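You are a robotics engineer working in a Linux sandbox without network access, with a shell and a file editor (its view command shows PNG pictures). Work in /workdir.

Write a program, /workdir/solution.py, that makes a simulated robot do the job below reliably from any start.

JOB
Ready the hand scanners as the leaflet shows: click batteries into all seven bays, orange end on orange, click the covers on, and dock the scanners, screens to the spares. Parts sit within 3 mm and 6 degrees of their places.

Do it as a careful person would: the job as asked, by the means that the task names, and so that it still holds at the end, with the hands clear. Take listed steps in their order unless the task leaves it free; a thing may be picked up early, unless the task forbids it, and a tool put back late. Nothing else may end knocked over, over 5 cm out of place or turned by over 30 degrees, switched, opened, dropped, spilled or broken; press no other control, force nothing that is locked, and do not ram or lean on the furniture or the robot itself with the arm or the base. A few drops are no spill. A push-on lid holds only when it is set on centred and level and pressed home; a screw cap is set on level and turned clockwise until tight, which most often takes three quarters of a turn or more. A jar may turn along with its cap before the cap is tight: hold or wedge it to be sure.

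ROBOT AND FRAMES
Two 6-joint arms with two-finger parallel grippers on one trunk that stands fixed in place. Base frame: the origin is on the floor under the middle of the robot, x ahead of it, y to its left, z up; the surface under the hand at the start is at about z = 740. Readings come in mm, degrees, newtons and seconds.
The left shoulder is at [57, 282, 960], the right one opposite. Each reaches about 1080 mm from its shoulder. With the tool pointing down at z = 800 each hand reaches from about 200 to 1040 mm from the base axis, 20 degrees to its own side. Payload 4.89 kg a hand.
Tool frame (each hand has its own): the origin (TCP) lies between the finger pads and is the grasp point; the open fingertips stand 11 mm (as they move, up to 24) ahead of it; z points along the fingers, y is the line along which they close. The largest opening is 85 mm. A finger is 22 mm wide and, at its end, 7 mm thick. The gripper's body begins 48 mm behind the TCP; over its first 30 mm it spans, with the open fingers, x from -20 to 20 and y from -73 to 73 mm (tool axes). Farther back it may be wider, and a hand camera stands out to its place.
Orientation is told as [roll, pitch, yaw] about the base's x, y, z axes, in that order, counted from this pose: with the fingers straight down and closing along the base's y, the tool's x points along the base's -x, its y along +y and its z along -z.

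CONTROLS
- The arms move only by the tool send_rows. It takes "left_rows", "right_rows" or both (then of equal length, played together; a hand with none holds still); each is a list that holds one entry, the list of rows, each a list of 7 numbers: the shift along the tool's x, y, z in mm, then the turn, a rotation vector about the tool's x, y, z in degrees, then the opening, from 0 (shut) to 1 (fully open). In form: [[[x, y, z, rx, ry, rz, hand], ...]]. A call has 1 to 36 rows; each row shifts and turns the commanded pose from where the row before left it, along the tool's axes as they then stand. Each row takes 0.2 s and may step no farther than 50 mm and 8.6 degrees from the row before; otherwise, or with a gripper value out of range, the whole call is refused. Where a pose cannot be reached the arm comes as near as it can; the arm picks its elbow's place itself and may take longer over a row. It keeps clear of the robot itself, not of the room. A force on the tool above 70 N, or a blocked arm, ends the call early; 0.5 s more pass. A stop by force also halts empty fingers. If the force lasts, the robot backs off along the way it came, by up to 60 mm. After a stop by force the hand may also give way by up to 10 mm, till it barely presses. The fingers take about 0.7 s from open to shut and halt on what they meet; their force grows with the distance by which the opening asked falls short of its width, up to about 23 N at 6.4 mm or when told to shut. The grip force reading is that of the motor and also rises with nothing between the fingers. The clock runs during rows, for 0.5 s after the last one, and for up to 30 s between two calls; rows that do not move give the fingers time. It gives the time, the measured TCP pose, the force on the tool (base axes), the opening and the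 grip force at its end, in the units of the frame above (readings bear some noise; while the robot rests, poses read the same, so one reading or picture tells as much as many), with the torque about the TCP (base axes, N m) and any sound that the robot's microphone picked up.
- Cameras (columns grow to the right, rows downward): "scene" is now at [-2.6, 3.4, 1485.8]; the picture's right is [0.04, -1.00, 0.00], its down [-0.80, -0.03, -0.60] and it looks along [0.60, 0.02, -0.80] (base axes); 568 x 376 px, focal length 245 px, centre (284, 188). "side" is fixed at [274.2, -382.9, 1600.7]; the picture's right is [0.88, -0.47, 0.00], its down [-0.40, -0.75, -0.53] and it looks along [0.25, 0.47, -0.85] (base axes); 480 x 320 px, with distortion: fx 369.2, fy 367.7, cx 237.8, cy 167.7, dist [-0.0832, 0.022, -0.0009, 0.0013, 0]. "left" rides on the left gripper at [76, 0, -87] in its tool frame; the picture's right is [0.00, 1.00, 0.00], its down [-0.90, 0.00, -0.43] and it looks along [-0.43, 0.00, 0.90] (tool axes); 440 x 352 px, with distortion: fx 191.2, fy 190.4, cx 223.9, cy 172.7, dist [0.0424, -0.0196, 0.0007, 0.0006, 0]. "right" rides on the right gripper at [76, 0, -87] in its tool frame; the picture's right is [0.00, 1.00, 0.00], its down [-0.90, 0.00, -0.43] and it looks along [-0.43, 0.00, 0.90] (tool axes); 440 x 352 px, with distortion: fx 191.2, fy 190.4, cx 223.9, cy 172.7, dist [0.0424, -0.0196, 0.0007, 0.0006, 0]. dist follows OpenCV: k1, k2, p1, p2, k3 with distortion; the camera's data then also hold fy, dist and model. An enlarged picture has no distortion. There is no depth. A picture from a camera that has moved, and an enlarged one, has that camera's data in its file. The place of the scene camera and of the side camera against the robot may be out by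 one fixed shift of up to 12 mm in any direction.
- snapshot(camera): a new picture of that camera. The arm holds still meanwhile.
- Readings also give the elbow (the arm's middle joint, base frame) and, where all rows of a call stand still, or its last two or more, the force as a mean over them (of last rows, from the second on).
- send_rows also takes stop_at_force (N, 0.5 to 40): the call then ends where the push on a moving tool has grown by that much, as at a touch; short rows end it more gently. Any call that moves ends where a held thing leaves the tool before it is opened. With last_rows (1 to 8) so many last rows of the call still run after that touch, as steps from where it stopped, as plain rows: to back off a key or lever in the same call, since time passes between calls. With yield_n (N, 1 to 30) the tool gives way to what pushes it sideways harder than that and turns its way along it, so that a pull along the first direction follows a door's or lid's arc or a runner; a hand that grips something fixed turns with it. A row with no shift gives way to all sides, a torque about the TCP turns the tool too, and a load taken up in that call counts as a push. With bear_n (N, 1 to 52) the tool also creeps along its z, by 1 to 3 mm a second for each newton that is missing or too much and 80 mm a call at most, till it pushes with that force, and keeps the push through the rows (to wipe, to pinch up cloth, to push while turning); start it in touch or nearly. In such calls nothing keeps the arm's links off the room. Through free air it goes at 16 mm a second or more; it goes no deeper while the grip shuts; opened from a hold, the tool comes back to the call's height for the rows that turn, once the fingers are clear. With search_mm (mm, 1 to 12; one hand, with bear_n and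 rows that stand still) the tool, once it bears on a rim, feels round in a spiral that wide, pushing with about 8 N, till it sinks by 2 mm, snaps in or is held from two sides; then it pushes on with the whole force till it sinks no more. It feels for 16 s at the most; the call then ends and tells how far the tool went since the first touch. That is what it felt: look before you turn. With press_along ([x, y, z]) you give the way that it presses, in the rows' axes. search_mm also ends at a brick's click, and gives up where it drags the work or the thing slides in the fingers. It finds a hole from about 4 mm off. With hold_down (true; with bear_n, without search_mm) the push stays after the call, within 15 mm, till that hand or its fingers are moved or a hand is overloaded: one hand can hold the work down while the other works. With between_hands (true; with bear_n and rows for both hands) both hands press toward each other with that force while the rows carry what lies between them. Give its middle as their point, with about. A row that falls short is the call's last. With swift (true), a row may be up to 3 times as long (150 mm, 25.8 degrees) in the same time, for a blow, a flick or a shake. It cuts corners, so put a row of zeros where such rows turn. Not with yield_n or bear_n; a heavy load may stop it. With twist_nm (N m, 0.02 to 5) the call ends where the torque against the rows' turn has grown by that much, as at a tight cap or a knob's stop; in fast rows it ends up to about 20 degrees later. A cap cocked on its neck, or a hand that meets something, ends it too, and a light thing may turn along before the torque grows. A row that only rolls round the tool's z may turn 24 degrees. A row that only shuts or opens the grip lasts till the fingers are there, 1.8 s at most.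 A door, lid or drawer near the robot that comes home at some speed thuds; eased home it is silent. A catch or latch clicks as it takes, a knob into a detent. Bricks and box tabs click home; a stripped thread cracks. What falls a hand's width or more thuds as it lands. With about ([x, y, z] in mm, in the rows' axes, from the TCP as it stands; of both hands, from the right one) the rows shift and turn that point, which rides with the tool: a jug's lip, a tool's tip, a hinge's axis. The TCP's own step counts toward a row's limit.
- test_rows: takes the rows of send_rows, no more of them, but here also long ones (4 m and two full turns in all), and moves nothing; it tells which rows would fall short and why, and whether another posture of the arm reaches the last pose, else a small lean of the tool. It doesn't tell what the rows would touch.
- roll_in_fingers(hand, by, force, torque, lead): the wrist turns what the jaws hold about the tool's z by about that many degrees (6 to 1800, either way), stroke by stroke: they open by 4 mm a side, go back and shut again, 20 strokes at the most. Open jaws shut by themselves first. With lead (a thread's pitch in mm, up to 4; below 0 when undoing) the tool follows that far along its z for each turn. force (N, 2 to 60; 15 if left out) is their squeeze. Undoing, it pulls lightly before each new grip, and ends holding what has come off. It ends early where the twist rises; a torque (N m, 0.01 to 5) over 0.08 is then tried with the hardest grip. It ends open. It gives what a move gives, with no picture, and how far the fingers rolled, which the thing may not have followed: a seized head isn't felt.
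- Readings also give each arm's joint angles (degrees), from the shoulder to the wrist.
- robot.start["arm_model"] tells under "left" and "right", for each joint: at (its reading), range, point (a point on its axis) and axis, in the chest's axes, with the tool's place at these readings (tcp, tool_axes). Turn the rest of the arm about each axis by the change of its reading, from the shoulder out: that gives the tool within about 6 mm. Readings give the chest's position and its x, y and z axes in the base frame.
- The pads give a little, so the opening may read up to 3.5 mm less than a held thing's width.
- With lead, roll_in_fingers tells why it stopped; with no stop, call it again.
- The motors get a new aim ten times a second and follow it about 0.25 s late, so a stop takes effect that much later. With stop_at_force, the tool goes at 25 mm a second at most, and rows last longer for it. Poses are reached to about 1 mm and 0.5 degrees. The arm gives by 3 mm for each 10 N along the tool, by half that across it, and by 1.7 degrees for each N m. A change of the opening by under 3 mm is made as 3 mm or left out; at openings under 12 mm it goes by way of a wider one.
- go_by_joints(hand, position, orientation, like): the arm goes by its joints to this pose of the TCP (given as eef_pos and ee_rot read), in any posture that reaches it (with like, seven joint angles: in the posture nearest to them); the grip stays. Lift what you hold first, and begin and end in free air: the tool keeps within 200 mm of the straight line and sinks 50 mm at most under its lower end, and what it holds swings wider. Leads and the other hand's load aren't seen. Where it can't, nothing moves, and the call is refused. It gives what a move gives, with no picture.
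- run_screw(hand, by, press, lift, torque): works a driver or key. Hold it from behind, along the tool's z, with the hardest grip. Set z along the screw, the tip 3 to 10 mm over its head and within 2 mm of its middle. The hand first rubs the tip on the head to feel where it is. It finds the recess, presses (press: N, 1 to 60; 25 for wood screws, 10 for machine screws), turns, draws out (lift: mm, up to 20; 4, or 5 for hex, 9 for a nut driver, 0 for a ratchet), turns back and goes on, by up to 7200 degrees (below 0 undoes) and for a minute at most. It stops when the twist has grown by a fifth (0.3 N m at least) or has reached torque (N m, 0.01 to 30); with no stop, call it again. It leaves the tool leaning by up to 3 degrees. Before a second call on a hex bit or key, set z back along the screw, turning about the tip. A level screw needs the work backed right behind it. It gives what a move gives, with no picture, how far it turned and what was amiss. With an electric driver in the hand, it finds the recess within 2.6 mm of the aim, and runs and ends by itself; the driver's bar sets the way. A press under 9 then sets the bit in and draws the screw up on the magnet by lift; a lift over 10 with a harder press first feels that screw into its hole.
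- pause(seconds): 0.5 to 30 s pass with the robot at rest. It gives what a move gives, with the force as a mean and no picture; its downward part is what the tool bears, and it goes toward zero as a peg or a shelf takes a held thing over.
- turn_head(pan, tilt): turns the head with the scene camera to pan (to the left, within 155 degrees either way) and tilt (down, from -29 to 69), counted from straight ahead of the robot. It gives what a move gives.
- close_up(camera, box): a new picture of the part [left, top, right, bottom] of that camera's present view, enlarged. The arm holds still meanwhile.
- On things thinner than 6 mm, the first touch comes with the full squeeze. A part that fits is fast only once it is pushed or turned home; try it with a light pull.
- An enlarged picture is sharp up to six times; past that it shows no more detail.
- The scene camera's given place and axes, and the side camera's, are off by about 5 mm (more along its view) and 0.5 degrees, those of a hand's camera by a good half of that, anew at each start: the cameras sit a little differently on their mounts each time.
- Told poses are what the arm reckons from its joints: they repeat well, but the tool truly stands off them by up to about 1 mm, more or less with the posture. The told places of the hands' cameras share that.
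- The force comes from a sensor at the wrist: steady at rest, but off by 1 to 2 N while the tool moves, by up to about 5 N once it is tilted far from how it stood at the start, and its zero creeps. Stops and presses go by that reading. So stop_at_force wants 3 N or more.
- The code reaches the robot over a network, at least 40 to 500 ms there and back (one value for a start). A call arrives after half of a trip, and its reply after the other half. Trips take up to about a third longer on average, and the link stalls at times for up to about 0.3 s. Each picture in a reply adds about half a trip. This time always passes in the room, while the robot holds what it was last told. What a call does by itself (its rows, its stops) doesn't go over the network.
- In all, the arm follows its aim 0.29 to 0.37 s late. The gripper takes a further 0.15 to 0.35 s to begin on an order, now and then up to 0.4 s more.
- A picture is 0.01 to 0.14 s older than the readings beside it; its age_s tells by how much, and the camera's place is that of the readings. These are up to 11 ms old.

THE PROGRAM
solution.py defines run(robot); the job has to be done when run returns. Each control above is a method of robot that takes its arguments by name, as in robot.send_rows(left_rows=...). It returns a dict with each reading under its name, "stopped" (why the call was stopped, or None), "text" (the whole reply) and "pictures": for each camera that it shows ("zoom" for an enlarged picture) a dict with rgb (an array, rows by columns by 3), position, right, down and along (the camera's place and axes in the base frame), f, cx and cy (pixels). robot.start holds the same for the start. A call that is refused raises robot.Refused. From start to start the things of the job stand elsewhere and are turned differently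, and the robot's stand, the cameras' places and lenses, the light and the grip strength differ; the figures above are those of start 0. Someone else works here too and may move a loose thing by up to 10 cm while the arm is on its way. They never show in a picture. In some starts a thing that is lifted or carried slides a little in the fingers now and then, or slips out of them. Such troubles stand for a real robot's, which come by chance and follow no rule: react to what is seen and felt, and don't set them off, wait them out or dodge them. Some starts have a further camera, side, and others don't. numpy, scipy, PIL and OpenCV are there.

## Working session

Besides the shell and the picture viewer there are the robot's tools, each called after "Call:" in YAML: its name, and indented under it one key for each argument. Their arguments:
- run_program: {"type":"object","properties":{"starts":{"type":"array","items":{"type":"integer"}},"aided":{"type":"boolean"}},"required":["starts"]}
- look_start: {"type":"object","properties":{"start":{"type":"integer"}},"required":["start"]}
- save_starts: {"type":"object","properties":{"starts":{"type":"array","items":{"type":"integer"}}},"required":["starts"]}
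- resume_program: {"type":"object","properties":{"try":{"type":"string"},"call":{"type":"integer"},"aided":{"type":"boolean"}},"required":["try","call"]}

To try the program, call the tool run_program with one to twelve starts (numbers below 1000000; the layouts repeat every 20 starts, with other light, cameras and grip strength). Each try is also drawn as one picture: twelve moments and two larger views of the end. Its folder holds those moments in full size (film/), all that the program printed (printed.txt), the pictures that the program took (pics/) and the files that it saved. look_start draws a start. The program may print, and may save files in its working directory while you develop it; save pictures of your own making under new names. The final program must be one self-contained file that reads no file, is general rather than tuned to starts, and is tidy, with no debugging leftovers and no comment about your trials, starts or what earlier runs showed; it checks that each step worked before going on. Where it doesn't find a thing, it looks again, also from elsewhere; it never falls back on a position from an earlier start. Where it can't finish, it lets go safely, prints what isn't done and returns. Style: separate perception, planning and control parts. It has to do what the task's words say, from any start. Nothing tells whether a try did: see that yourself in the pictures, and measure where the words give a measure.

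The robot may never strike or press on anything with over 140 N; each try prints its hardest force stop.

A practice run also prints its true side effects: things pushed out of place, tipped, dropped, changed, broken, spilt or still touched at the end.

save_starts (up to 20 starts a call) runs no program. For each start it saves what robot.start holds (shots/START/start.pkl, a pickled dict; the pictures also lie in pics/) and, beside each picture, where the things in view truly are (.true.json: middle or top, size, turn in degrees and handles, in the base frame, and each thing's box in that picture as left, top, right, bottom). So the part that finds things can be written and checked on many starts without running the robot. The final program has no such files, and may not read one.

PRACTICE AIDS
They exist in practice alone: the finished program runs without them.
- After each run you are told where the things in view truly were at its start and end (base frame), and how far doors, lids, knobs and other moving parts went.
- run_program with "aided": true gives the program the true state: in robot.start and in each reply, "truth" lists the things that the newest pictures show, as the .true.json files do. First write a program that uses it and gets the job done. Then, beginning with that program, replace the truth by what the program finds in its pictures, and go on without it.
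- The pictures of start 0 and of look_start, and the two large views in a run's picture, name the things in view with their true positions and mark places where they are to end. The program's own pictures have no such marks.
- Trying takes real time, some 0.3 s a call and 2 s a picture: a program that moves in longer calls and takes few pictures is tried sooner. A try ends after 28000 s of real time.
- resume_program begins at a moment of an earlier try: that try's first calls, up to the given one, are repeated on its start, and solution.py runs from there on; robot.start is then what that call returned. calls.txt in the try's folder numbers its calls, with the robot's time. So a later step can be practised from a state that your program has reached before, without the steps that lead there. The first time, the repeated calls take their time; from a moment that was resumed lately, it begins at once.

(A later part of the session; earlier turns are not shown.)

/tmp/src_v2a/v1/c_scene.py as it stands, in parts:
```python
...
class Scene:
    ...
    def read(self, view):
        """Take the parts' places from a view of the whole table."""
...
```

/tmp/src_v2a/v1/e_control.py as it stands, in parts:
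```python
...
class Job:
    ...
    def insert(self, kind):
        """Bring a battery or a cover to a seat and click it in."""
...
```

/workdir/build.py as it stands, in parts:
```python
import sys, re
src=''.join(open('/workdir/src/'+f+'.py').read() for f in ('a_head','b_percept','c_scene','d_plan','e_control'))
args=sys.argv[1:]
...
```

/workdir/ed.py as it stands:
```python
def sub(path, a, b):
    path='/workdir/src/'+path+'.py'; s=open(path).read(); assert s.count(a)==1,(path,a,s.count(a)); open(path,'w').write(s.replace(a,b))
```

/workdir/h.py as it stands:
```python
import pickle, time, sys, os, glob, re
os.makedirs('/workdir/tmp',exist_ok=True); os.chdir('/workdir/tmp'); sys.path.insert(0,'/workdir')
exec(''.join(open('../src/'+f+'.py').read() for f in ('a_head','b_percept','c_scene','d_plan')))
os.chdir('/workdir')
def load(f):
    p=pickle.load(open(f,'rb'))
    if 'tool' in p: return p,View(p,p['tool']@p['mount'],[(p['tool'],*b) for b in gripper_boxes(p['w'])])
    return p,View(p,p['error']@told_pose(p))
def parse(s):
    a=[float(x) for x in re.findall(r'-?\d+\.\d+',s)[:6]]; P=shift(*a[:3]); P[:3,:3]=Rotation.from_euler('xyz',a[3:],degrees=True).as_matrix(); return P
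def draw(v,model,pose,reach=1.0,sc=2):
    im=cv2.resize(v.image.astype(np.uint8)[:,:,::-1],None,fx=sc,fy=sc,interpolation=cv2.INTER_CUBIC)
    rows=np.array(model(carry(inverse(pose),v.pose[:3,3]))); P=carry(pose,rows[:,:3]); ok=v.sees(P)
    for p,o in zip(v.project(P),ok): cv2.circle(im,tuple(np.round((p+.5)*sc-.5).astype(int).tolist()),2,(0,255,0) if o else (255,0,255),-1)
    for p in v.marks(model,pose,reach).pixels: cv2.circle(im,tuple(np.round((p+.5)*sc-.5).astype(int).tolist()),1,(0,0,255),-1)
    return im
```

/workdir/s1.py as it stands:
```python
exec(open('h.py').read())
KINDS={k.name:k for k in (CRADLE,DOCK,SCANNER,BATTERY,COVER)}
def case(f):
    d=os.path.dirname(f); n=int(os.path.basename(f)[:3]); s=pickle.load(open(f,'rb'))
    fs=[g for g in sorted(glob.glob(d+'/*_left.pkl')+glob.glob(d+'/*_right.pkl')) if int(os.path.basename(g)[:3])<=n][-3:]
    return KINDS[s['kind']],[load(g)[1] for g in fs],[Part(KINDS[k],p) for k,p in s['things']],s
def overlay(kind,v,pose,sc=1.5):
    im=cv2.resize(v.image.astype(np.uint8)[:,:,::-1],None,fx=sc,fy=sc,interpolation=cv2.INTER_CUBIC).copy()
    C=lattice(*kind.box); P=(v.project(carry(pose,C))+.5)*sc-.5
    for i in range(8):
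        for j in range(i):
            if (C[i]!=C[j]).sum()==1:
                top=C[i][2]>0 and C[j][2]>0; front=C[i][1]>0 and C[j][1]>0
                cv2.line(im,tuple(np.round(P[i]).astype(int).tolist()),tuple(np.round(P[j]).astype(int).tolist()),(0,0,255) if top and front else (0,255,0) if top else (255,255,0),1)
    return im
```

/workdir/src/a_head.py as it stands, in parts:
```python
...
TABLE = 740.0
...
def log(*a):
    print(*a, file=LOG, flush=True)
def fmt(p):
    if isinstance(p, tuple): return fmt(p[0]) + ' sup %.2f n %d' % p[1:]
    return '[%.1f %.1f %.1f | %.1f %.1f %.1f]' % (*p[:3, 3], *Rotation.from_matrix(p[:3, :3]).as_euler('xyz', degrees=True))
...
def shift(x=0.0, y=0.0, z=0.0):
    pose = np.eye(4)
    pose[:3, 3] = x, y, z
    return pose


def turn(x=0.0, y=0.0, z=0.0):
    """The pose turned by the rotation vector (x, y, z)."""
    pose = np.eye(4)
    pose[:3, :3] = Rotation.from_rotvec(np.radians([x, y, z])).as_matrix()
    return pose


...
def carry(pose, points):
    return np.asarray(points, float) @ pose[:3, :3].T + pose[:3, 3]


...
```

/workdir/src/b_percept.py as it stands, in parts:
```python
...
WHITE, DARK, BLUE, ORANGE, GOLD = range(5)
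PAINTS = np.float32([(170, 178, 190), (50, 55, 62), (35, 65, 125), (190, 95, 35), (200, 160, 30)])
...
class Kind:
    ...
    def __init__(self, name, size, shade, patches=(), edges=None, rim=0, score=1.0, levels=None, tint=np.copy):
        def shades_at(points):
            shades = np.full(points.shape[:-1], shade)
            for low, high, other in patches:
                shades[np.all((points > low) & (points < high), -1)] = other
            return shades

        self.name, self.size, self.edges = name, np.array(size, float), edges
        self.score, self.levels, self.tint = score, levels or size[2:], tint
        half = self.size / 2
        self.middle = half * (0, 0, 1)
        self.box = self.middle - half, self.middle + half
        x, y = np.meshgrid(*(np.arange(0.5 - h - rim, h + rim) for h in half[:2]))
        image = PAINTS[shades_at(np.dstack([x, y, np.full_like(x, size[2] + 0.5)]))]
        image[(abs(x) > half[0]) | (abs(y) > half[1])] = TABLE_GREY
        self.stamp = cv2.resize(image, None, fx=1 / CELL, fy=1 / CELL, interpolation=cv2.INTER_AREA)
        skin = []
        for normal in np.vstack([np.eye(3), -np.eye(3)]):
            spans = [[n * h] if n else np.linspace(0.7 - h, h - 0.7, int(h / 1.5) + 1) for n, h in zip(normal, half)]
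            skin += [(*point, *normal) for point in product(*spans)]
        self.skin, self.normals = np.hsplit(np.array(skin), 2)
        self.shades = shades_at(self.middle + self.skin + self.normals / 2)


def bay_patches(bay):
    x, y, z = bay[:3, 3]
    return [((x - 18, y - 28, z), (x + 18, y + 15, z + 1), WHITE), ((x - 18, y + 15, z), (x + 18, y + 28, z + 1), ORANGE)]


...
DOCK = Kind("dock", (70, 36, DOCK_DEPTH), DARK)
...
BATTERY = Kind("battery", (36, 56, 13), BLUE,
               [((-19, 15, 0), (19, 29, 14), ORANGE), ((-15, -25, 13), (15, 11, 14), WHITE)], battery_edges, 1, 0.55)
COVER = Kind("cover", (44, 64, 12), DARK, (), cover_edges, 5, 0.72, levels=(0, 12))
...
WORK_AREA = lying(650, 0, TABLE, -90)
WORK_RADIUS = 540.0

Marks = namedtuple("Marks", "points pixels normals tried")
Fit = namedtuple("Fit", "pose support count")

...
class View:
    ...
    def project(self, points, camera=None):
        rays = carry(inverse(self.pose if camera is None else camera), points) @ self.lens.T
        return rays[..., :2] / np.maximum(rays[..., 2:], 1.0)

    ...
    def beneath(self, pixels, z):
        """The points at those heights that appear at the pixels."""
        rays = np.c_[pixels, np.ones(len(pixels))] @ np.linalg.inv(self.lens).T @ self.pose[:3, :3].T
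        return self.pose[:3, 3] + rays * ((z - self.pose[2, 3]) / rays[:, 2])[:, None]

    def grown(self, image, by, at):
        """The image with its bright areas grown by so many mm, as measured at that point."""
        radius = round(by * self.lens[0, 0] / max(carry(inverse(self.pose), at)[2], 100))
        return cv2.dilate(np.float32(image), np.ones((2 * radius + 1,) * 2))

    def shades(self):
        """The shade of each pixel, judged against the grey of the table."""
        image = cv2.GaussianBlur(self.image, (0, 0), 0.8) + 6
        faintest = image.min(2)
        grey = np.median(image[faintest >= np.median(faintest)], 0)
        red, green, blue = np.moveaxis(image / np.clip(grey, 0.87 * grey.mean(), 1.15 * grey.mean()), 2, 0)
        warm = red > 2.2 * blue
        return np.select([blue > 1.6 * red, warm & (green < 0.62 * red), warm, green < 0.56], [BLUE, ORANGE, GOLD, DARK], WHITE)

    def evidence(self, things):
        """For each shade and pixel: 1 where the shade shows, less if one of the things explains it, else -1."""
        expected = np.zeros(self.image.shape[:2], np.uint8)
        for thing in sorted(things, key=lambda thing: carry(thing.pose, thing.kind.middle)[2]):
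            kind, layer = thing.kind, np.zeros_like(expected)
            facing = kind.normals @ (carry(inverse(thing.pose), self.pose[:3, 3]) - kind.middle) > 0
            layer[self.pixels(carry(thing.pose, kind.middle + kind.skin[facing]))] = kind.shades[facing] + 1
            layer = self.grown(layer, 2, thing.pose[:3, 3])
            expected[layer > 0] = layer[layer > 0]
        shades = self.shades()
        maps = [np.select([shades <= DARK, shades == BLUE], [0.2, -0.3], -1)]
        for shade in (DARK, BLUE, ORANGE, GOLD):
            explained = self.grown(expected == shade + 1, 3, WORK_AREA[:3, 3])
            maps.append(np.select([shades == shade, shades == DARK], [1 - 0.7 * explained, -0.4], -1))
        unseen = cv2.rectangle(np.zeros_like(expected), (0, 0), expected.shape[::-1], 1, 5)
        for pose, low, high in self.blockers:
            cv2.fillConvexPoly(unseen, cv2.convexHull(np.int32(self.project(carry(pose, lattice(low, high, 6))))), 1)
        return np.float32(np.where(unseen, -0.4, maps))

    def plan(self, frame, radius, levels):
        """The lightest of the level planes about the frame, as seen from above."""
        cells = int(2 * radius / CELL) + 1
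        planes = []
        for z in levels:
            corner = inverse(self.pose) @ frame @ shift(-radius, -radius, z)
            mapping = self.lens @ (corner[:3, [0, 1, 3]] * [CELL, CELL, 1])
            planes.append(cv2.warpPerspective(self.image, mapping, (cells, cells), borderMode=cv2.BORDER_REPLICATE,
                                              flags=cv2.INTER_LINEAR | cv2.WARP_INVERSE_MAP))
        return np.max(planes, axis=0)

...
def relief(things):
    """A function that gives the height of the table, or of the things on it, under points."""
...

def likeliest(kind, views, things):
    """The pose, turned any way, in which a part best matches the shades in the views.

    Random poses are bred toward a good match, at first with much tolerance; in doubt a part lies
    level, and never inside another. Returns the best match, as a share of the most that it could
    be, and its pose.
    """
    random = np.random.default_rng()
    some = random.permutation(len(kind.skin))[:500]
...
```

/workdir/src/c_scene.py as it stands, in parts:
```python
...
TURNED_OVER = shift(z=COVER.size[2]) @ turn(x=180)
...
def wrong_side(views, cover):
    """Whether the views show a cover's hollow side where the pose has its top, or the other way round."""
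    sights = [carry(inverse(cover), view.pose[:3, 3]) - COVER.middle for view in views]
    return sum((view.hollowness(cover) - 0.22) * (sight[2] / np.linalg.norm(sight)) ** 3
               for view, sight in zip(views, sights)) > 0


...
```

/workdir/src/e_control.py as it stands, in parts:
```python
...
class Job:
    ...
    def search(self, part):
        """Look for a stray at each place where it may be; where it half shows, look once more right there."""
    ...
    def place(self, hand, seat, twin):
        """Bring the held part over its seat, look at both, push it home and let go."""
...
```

View /workdir/tmp.png

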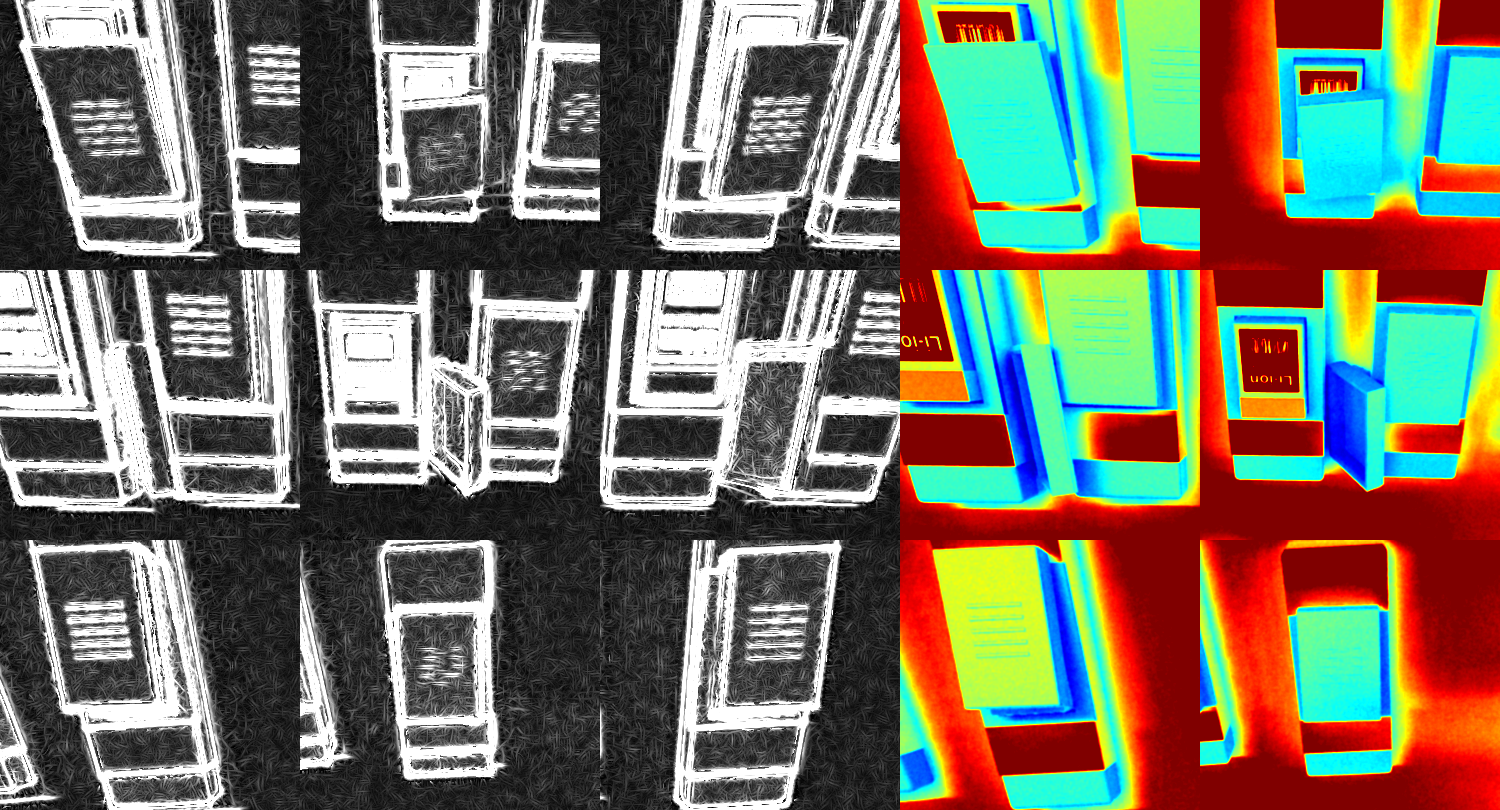

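```bash
cd /workdir && cat > t14.py <<'EOF'
exec(open('s1.py').read())
def crisp(v):
    logs=np.log(v.image+25).mean(2)
    sharp=cv2.GaussianBlur(logs,(0,0),1.3); soft=cv2.GaussianBlur(logs,(0,0),4)
    dy,dx=np.gradient(sharp); sy,sx=np.gradient(soft)
    e=cv2.Canny(np.int16(dx*1e4),np.int16(dy*1e4),60,130,L2gradient=True)>0
    return e, e&((dx-sx)*dx+(dy-sy)*dy>0.25*(dx*dx+dy*dy))
rows=[]
for n in sys.argv[1:]:
    kind,views,things,s=case('runs/'+n+'_search.pkl'); row=[]
    for v in views:
        a,b=crisp(v); im=np.clip(255*(v.image[...,::-1]/255)**0.6,0,255).astype(np.uint8); im[a]=(255,0,0); im[b]=(0,0,255)
        row.append(im[40:-40,70:-70][:270,:300])
    rows.append(np.hstack(row))
h=len(rows)//2
cv2.imwrite('tmp.png',np.hstack([np.vstack(rows[:h]),np.vstack(rows[h:])]))
EOF
python3 t14.py 020_start27/362 020_start27/414 020_start42/339 020_start29/332 020_start40/299 017_start32/185
```

```text
(no output)
```

View /workdir/tmp.png

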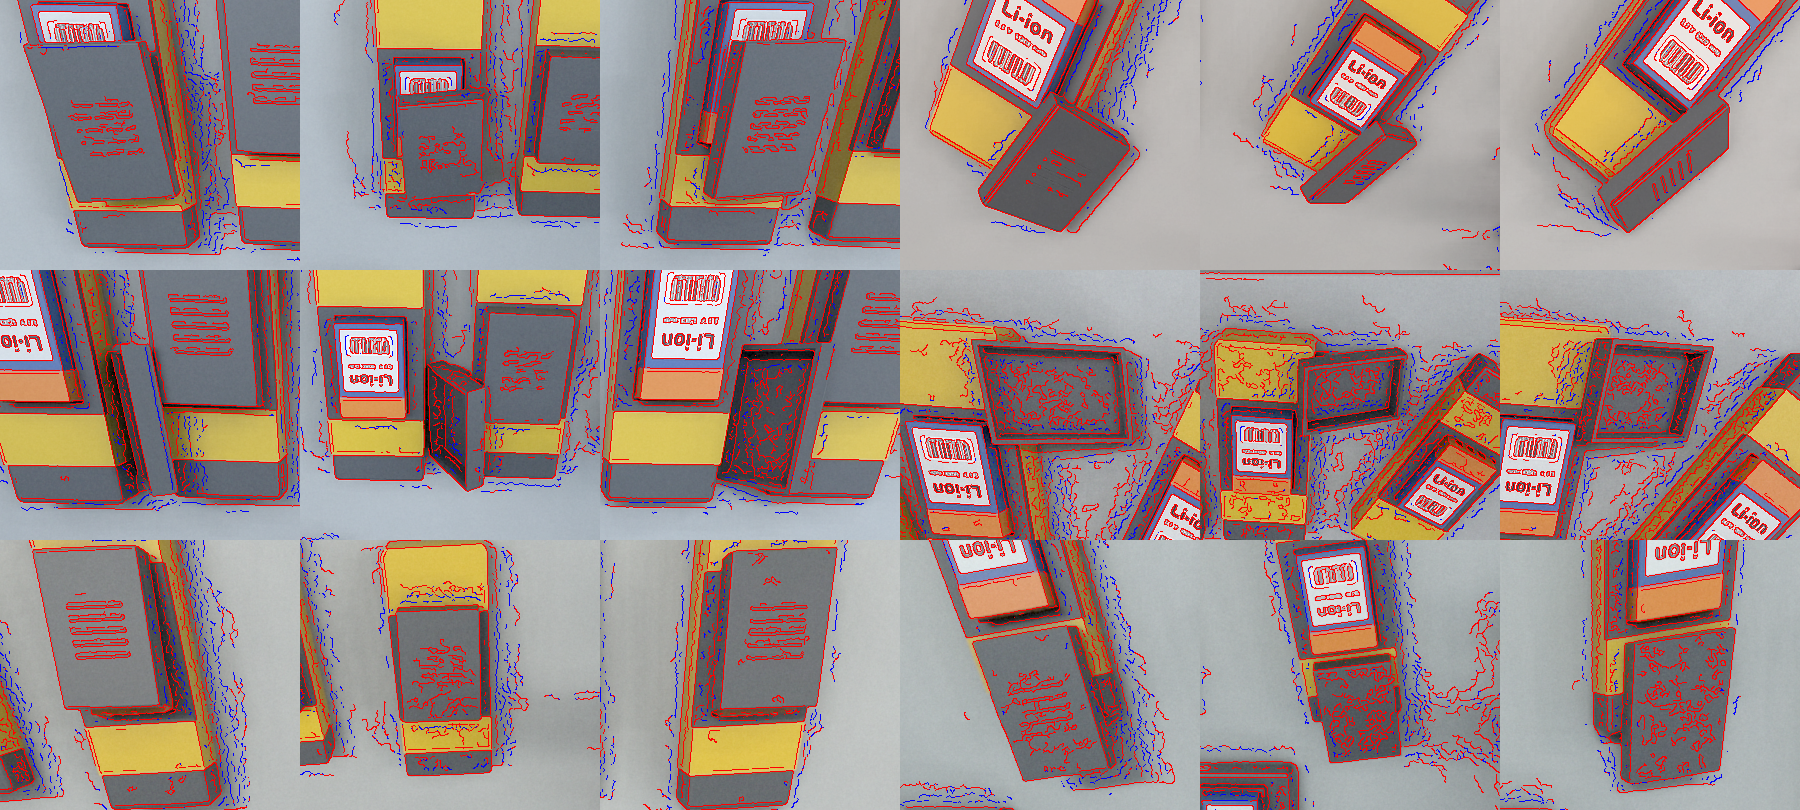

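```bash
cd /workdir && cp src/b_percept.py tmp/b_old2.py && python3 - <<'EOF'
from ed import sub
s=open('/workdir/src/b_percept.py').read()
i=s.index('def likeliest(kind, views, things):')
s=s[:i]+'''class Likeness:
    """How well a part of one kind matches the shades and the creases in a few views of one place."""

    def __init__(self, kind, views, things, random):
        self.kind, self.views, self.random = kind, views, random
        self.some = random.permutation(len(kind.skin))[:400]
        self.ground = relief(thing for thing in things if thing.kind is not DOCK and (kind, thing.kind) != (COVER, BATTERY))
        self.depths = [view.depths(things) for view in views]
        evidence = [[*view.evidence(things), *view.creases()] for view in views]
        self.maps = {by: [np.array([cv2.GaussianBlur(view.grown(layer, by, WORK_AREA[:3, 3]), (0, 0), 1.2 + by) for layer in maps])
                          for view, maps in zip(views, evidence)] for by in TOLERANCES}

    def match(self, turns, middles, tolerance):
        """Each pose's score, and the most that it could be. In doubt a part lies level, and never inside another."""
        kind, backs = self.kind, turns.inv().as_matrix()
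        shades, normals = kind.shades[self.some], kind.normals[self.some]
        skin, rims, ahead = (points @ backs + middles[:, None] for points in (kind.skin[self.some], kind.rims, kind.ahead))
        sunk = np.maximum((self.ground(skin) - skin[..., 2]).max(1) - 1 - tolerance, 0)
        tilt = np.degrees(np.arccos(np.abs(backs[..., 2]).max(1).clip(0.98, 1)))
        total, most = -8 * sunk - TILT * tilt, 0
        for view, maps, depths in zip(self.views, self.maps[tolerance], self.depths):
            eye = view.pose[:3, 3]
            sight = turns.inv().apply(eye - middles)
            nearness = 300 / np.linalg.norm(sight, axis=1, keepdims=True)
            areas = np.maximum(sight @ normals.T, 0) * nearness ** 3 / 300
            lengths = EDGE * ((sight[:, None] - kind.rims) * kind.rim_faces > 0).any(2) * nearness
            across, down = np.moveaxis(view.project(ahead) - view.project(rims), -1, 0)
            directions = len(PAINTS) + np.round(np.arctan2(down, across) / np.pi * DIRECTIONS).astype(int) % DIRECTIONS
            for points, layers, weights, best in ((skin, shades, areas, np.where(shades == WHITE, 0.2, 1)),
                                                  (rims, directions, lengths, 0.5)):
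                pixels = view.pixels(points)
                shown = np.linalg.norm(points - eye, axis=2) < depths[pixels] + 8 + tolerance
                total = total + (weights * shown * maps[(layers, *pixels)]).sum(1)
                most = most + (weights * np.maximum(shown, 0.3) * best).sum(1)
        return total, most

    def likely_middles(self, count):
        """Random points in space, mostly where all views show the kind's colours."""
        view, colours = self.views[1], np.setdiff1d(self.kind.shades, WHITE)
        pixels = self.random.random((60000, 2)) * view.image.shape[1::-1]
        points = view.beneath(pixels, TABLE + self.random.uniform(5, 25 + self.kind.size[1] / 2, len(pixels)))
        votes = sum(maps[colours].max(0)[view.pixels(points)] for view, maps in zip(self.views, self.maps[TOLERANCES[0]]))
        odds = np.exp(3 * np.float64(votes))
        return points[self.random.choice(len(points), count, p=odds / odds.sum())]


def likeliest(kind, views, things):
    """The pose, turned any way, in which a part best matches the views, and that match as a share of a full one.

    Random poses are bred toward a good match, at first with much tolerance.
    """
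    def breed(count=640):
        turns, middles = Rotation.from_quat(random.normal(size=(4 * count, 4))), likeness.likely_middles(4 * count)
        for step, tolerance in zip(np.geomspace(kind.size[1] / 5, 0.5, 28), np.repeat(TOLERANCES, 7)):
            parents = np.repeat(np.argsort(-likeness.match(turns, middles, tolerance)[0])[:count // 8], 8)
            steps = random.normal(0, step, (count, 6)) * random.random((count, 1))
            flips = np.pi * np.eye(20, 3)[random.integers(20, size=count)]
            turns = turns[parents] * Rotation.from_rotvec(flips) * Rotation.from_rotvec(steps[:, 3:] * 3 / kind.size[[1, 0, 1]])
            middles = middles[parents] + steps[:, :3]
        totals, most = likeness.match(turns, middles, TOLERANCES[-1])
        best = totals.argmax()
        pose = shift(*middles[best]) @ turn(*turns[best].as_rotvec(degrees=True)) @ shift(*-kind.middle)
        log('      bred', fmt(pose), round(totals[best]), round(totals[best] / most[best], 2))  #DBG
        BRED.append((totals[best], totals[best] / most[best], pose))  #DBG
        return totals[best], totals[best] / most[best], pose

    random = np.random.default_rng()
    likeness = Likeness(kind, views, things, random)
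    return max((breed() for _ in range(3)), key=lambda result: result[0])[1:]
BRED = []; EDGE = 2.0; TILT = 1.0  #DBG
'''
open('/workdir/src/b_percept.py','w').write(s)
sub('b_percept','''        self.shades = shades_at(self.middle + self.skin + self.normals / 2)
''','''        self.shades = shades_at(self.middle + self.skin + self.normals / 2)
        rims = [(np.insert(signs, axis, 0), np.eye(3)[axis], along) for axis in range(3) for signs in product((1, -1), repeat=2)
                for along in np.linspace(-0.85, 0.85, 1 + int(12 * size[axis] / max(size)))]
        self.rim_faces, tangents, alongs = map(np.array, zip(*rims))
        self.rims = (self.rim_faces + tangents * alongs[:, None]) * half
        self.ahead = self.rims + tangents
''')
sub('b_percept','''WORK_RADIUS = 540.0
''','''WORK_RADIUS = 540.0
DIRECTIONS = 12
TOLERANCES = (6, 3, 1, 0)
''')
sub('b_percept','''    def shades(self):
        """The shade of each pixel, judged against the grey of the table."""
        image = cv2.GaussianBlur(self.image, (0, 0), 0.8) + 6
        faintest = image.min(2)
        grey = np.median(image[faintest >= np.median(faintest)], 0)
        red, green, blue = np.moveaxis(image / np.clip(grey, 0.87 * grey.mean(), 1.15 * grey.mean()), 2, 0)
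        warm''','''    def balanced(self):
        """The picture's red, green and blue, as shares of the table's."""
        image = cv2.GaussianBlur(self.image, (0, 0), 0.8) + 6
        faintest = image.min(2)
        grey = np.median(image[faintest >= np.median(faintest)], 0)
        return np.moveaxis(image / np.clip(grey, 0.87 * grey.mean(), 1.15 * grey.mean()), 2, 0)

    def shades(self):
        red, green, blue = self.balanced()
        warm''')
sub('b_percept','''        unseen = cv2.rectangle(''','''        maps[DARK] += (shades == WHITE) * np.clip(5 * (0.85 - self.balanced()[1]), 0, 1.3)  # a glint
        unseen = cv2.rectangle(''')
sub('b_percept','''    def plan(self, frame, radius, levels):
''','''    def creases(self):
        """For each direction and pixel: positive where a crisp edge runs that way, as no shadow's does."""
        logs = np.log(self.image + 25).mean(2)
        sharp, soft = (np.array(np.gradient(cv2.GaussianBlur(logs, (0, 0), blur))) for blur in (1.3, 4))
        thin = cv2.Canny(*np.int16(sharp[::-1] * 1e4), 60, 130, L2gradient=True) > 0
        crispness = ((sharp - soft) * sharp).sum(0) / (np.hypot(*sharp) + 1e-9)
        strength, angle = thin * np.clip(crispness / 0.014 - 0.25, 0, 1), np.arctan2(sharp[1], -sharp[0])
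        return [cv2.dilate(np.float32(strength * (np.abs(np.sin(angle - way)) < 0.28)), np.ones((3, 3))) - 0.25
                for way in np.arange(DIRECTIONS) * np.pi / DIRECTIONS]

    def depths(self, things):
        """How far away each pixel shows one of the things."""
        depths = np.full(self.image.shape[:2], 1e4)
        for thing in things:
            points = carry(thing.pose, thing.kind.middle + thing.kind.skin)
            np.minimum.at(depths, self.pixels(points), np.linalg.norm(points - self.pose[:3, 3], axis=1))
        return -self.grown(-depths, 2, WORK_AREA[:3, 3])

    def plan(self, frame, radius, levels):
''')
EOF
cat > t15.py <<'EOF'
exec(open('s1.py').read())
cv2.setNumThreads(1)
def target(kind,views,things,s):
    out=[]
    for t in s['truth'] or []:
        c=np.array(t['centre'])
        if kind.name in t['name'].split()[-1] and not any(th.kind is kind and np.linalg.norm(th.middle-c)<10 for th in things):
            px=np.array([v.project(c) for v in views])
            if np.all((px>30)&(px<(410,320))): out.append(t)
    return out
if sys.argv[1]=='list':
    pos,neg,seen=[],[],set()
    for f in sorted(glob.glob('runs/01[67]*/*search.pkl')+glob.glob('runs/02*/*search.pkl')):
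        kind,views,things,s=case(f)
        if not s['truth']: continue
        T=target(kind,views,things,s); c=views[1].beneath(np.array([[220,176.]]),760)[0]
        key=(f[:16],kind.name,tuple(np.round(np.array(T[0]['centre'])/3)) if T else None,tuple(np.round(c[:2]/60)))
        if key in seen: continue
        seen.add(key); (pos if T else neg).append(f+' '+kind.name)
    open('tmp/pos.txt','w').write('\n'.join(pos)+'\n'); open('tmp/neg.txt','w').write('\n'.join(neg)+'\n'); print(len(pos),len(neg))
else:
    exec(os.environ.get('SET',''))
    for f in sys.argv[1:]:
        kind,views,things,s=case(f); t=time.time(); BRED.clear()
        share,pose=likeliest(kind,views,things); m=carry(pose,kind.middle)
        if kind is COVER and wrong_side(views,pose): pose=pose@TURNED_OVER
        tilt=math.degrees(math.acos(pose[2,2])); T=target(kind,views,things,s); e=''
        if T:
            t0=min(T,key=lambda t:np.linalg.norm(m-t['centre'])); err=np.linalg.norm(m-t0['centre']); dt=tilt-t0['tilt']
            e='err %.1f dtilt %.0f (%d)'%(err,dt,t0['tilt'])+(' BAD' if err>3.5 or abs(dt)>7 else '')
        print(f[5:-11].replace('start',''),kind.name[:3],'%.2f'%share,e or np.round(m),[round(b[0]) for b in BRED],'%.0fs'%(time.time()-t),flush=True)
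EOF
cat > par.sh <<'EOF'
#!/bin/bash
# par.sh script files... : run in two halves
export OMP_NUM_THREADS=1 OPENBLAS_NUM_THREADS=1
s=$1; shift; n=$(( ($#+1)/2 ))
python3 $s "${@:1:$n}" > tmp/a.txt 2>&1 & python3 $s "${@:$((n+1))}" > tmp/b.txt 2>&1; wait; cat tmp/a.txt tmp/b.txt
EOF
chmod +x par.sh; python3 t15.py list; cut -d' ' -f2 tmp/pos.txt | sort | uniq -c;  cut -d' ' -f2 tmp/neg.txt | sort | uniq -c; ./par.sh t15.py $(grep cover tmp/pos.txt | cut -d' ' -f1)
```

```text
75 32
     31 battery
     26 cover
      1 cradle
     17 scanner
      6 battery
     19 cover
      7 scanner
016_28/224 cov 0.72 err 1.5 dtilt 1 (8) [473, 472, 470] 14s
016_30/254 cov 0.95 err 0.8 dtilt 0 (0) [534, 534, 534] 13s
017_28/179 cov 0.98 err 1.1 dtilt 0 (0) [540, 540, 541] 17s
017_28/233 cov 0.98 err 1.0 dtilt 0 (0) [564, 564, 564] 13s
017_31/224 cov 1.02 err 0.8 dtilt 1 (0) [583, 584, 584] 15s
017_32/185 cov 0.73 err 1.8 dtilt 2 (0) [474, 475, 473] 13s
017_32/234 cov 1.00 err 0.5 dtilt 0 (0) [584, 582, 584] 14s
017_32/271 cov 0.88 err 1.9 dtilt -0 (180) [491, 490, 492] 13s
017_32/294 cov 0.81 err 2.2 dtilt -0 (180) [481, 479, 480] 15s
017_33/085 cov 0.10 err 10.6 dtilt 157 (0) BAD [36, 21, 52] 17s
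017_33/091 cov 0.56 err 2.1 dtilt 177 (0) BAD [181, -47, 92] 13s
017_33/159 cov 0.71 err 0.7 dtilt 180 (0) BAD [114, 249, 116] 13s
020_27/362 cov 0.82 err 0.1 dtilt 0 (11) [586, 588, 588] 15s
020_27/383 cov 0.82 err 1.2 dtilt -0 (11) [578, 576, 574] 13s
020_27/414 cov 0.25 err 39.5 dtilt -99 (122) BAD [167, 165, 166] 13s
020_27/420 cov 0.71 err 0.9 dtilt -1 (122) [353, 352, 351] 14s
020_27/632 cov 0.76 err 0.3 dtilt -1 (128) [370, 374, 372] 14s
020_29/222 cov 0.77 err 0.6 dtilt 3 (0) [506, 507, 507] 13s
020_29/307 cov 0.84 err 1.0 dtilt -1 (12) [576, 576, 577] 12s
020_29/332 cov 0.98 err 0.7 dtilt 0 (45) [515, 513, 515] 12s
020_40/258 cov 0.88 err 1.0 dtilt -2 (180) [491, 491, 490] 12s
020_40/299 cov 0.87 err 0.7 dtilt -1 (157) [490, 491, 489] 16s
020_40/335 cov 0.84 err 0.5 dtilt -0 (15) [574, 573, 575] 15s
020_40/360 cov 0.86 err 1.0 dtilt 0 (8) [573, 577, 576] 15s
020_42/312 cov 0.79 err 1.0 dtilt 2 (0) [526, 528, 526] 13s
020_42/339 cov 0.72 err 1.5 dtilt 0 (8) [487, 488, 486] 15s
```

```bash
cd /workdir && ./par.sh t15.py $(grep -v cover tmp/pos.txt | cut -d' ' -f1) | awk '{printf "%s %s %s e%s d%s%s%s%s%s\n", $1,$2,$3,$5,$7,$8,($9=="BAD"?" BAD ":""),($9=="BAD"?$10 $11 $12:""),""}' | paste - - - | column -t
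```

```text
bash: column: command not found
```

```bash
cd /workdir && ./par.sh t15.py $(cut -d' ' -f1 tmp/neg.txt) | cut -d']' -f1 | paste - - | column -t -s$'\t'
```

```text
bash: column: command not found
```

```bash
cd /workdir && ./par.sh t15.py $(grep -v cover tmp/pos.txt | cut -d' ' -f1) > tmp/o1.txt; awk '{printf "%s %s %s e%s d%s%s%s%s\n", $1,$2,$3,$5,$7,$8,($9=="BAD"?" BAD ":""),($9=="BAD"?$10 $11 $12:"")}' tmp/o1.txt | paste -d'|' - - - 
```

```text
016_27/052 bat 0.78 e1.4 d2(0)|016_28/104 bat 0.84 e0.8 d-3(180)|016_28/218 sca 0.57 e1.4 d0(0)
016_28/301 sca 0.74 e1.0 d-2(180)|016_29/054 bat 0.76 e1.0 d-2(7)|016_29/119 bat 0.67 e0.5 d0(0)
016_29/144 sca 0.65 e1.2 d0(0)|016_29/150 bat 0.84 e0.4 d1(0)|016_30/065 bat 0.79 e0.8 d1(0)
016_30/142 bat 0.73 e0.5 d0(0)|016_30/168 bat 0.67 e0.8 d3(5)|016_30/336 sca 0.77 e0.4 d3(0)
017_28/106 bat 0.63 e0.6 d-0(16)|017_28/297 sca 0.54 e1.6 d4(0)|017_28/321 sca 0.79 e1.8 d0(0)
017_28/345 sca 0.75 e2.3 d0(0)|017_31/079 bat 0.79 e0.7 d0(0)|017_31/145 bat 0.79 e0.9 d1(0)
017_31/326 sca 0.70 e1.2 d1(0)|017_32/052 bat 0.73 e0.9 d1(0)|017_32/359 sca 0.61 e2.7 d-0(44)
017_32/382 sca 0.75 e0.6 d3(177)|017_32/429 sca 0.52 e2.1 d0(0)|017_33/079 bat 0.72 e0.8 d1(0)
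020_27/033 cra 0.81 e8.4 d3(0) BAD [405,405,405]|020_27/075 bat 0.82 e0.8 d1(0)|020_27/114 bat 0.72 e0.5 d1(0)
020_27/139 bat 0.83 e0.2 d-0(5)|020_27/221 bat 0.73 e1.3 d-0(30)|020_27/274 bat 0.72 e0.9 d1(0)
020_29/052 bat 0.79 e0.4 d2(0)|020_29/085 bat 0.69 e0.4 d1(0)|020_29/124 bat 0.68 e0.6 d1(0)
020_29/368 sca 0.60 e1.2 d0(0)|020_29/403 sca 0.49 e1.1 d0(90)|020_29/428 sca 0.78 e0.9 d0(0)
020_29/487 sca 0.57 e0.9 d0(90)|020_29/541 sca 0.55 e0.9 d0(90)|020_40/065 bat 0.71 e0.4 d1(0)
020_40/090 bat 0.72 e0.6 d0(0)|020_40/116 bat 0.74 e1.1 d-0(4)|020_40/142 bat 0.78 e0.7 d0(6)
020_40/441 sca 0.48 e1.5 d-1(90)|020_42/065 bat 0.77 e0.5 d1(0)|020_42/101 bat 0.79 e0.8 d-1(180)
020_42/123 bat 0.72 e0.8 d1(0)|020_42/146 bat 0.60 e1.4 d0(19)|020_42/171 bat 0.72 e0.8 d0(4)
020_42/197 bat 0.67 e1.8 d3(0)||
```

```bash
cd /workdir && ./par.sh t15.py $(cut -d' ' -f1 tmp/neg.txt) > tmp/o2.txt; cut -d']' -f1 tmp/o2.txt | paste -d'|' - - 
```

```text
016_27/102 bat 0.36 [ 582. -313.  747.|016_27/109 bat 0.51 [685. 443. 774.
016_27/115 bat 0.46 [686. 419. 774.|016_28/294 sca 0.12 [729. 254. 941.
016_28/307 sca 0.18 [ 576. -142.  764.|016_28/314 sca -0.00 [764. 259. 876.
016_28/320 sca -0.26 [630.  18. 928.|016_28/326 sca 0.14 [782. 190. 809.
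016_28/390 sca -0.05 [736. 221. 940.|016_28/431 sca -0.12 [220. -43. 976.
016_29/220 bat 0.37 [ 461. -253.  746.|016_29/227 bat 0.45 [635. 393. 773.
016_29/233 bat 0.42 [635. 393. 773.|017_31/218 cov 0.01 [663.  -2. 822.
017_33/165 cov 0.11 [490. 167. 770.|020_27/426 cov -0.09 [381.  68. 748.
020_27/433 cov -0.24 [ 390. -315.  850.|020_27/439 cov -0.04 [ 286. -216.  871.
020_27/446 cov 0.28 [542. 118. 777.|020_27/458 cov -0.01 [757. 540. 767.
020_27/464 cov 0.11 [695. 599. 802.|020_27/530 cov -0.22 [628. 681. 838.
020_40/293 cov 0.53 [397. 263. 765.|020_42/346 cov -0.22 [ 728. -280.  762.
020_42/353 cov 0.15 [500. 184. 781.|020_42/359 cov 0.11 [497. 176. 783.
020_42/371 cov 0.11 [708. 590. 777.|020_42/402 cov -0.37 [ 320. -104.  857.
020_42/428 cov 0.16 [500. 180. 782.|020_42/476 cov 0.16 [848. 120. 804.
020_42/524 cov 0.05 [829. -13. 823.|020_42/752 cov 0.10 [493. 171. 809.
```

```bash
cd /workdir && python3 - <<'EOF'
from ed import sub
sub('b_percept','''    Random poses are bred toward a good match, at first with much tolerance.
    """
    def breed(count=640):
''','''    Random poses are bred toward a good match, at first with much tolerance. Of the three broods
    the last keeps away from the place that the others found.
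    """
    def breed(taken=WORK_AREA[:3, 3] * 0, count=640):
''')
sub('b_percept','''            parents = np.repeat(np.argsort(-likeness.match(turns, middles, tolerance)[0])[:count // 8], 8)
''','''            scores = likeness.match(turns, middles, tolerance)[0] - 1e3 * (np.linalg.norm(middles - taken, axis=1) < 3 * tolerance)
            parents = np.repeat(np.argsort(-scores)[:count // 8], 8)
''')
sub('b_percept','''    return max((breed() for _ in range(3)), key=lambda result: result[0])[1:]
''','''    best = max(breed(), breed(), key=lambda brood: brood[0])
    return max(best, breed(carry(best[2], kind.middle)), key=lambda brood: brood[0])[1:]
''')
EOF
./par.sh t15.py runs/020_start27/{414,414,414,420}_search.pkl; sed -i 's/< 3 \* tolerance)/< 25 * (tolerance > 1))/' src/b_percept.py;  ./par.sh t15.py runs/020_start27/{414,414,414,420}_search.pkl; grep -A3 -B8 '^ *413 ' runs/020_start27/log.txt | cut -c1-120
```

```text
020_27/414 cov 0.65 err 0.7 dtilt -0 (122) [170, 194, 344] 13s
020_27/414 cov 0.66 err 0.6 dtilt -1 (122) [64, 170, 341] 13s
020_27/414 cov 0.27 err 39.9 dtilt -96 (122) BAD [185, 183, 149] 13s
020_27/420 cov 0.71 err 1.0 dtilt -1 (122) [354, 357, 164] 13s
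020_27/414 cov 0.65 err 1.1 dtilt -1 (122) [180, 350, 172] 13s
020_27/414 cov 0.65 err 0.8 dtilt -1 (122) [161, 163, 341] 13s
020_27/414 cov 0.67 err 0.7 dtilt -1 (122) [346, 163, 161] 13s
020_27/420 cov 0.70 err 1.3 dtilt -1 (122) [353, 351, 156] 13s
400 t847 r 5  [581.2, 85.9, 866.1] [-0.6, -5.7, -0.7] F [0.3, -0.5, -0.4] w 62.8 0.0 
401 t853 r 23  [401.3, -640.8, 1019.3] [0.1, -0.5, 0.3] F [0.6, 0.1, -0.2] w 62.8 0.1 
      like scanner 0.94 [549.0 76.0 740.0 | 0.0 0.0 -90.0]
      like scanner 0.84 [529.0 242.7 740.0 | 0.0 0.0 -84.0]
      like scanner 0.81 [547.0 162.0 740.0 | 0.0 0.0 -90.0]
SEARCH cover [576. 121. 752.]
409 t864 l 15  [631.4, 240.8, 945.0] [-0.2, -0.1, -0.1] F [0.1, -0.2, -0.5] w 85.2 0.1 
411 t867 l 7  [506.0, 121.0, 945.2] [0.2, -0.1, 0.4] F [0.0, -0.4, -0.7] w 85.2 0.0 
413 t870 l 7  [630.3, 0.4, 944.5] [-0.1, 0.1, -0.1] F [-0.1, -0.1, -0.2] w 85.2 0.2 
      bred [572.1 118.5 779.3 | 173.2 -41.8 96.3] 246 0.49
      bred [571.5 118.5 779.5 | 171.8 -42.1 96.6] 246 0.49
      bred [558.9 136.4 772.5 | 3.1 -3.0 45.9] 249 0.41
```

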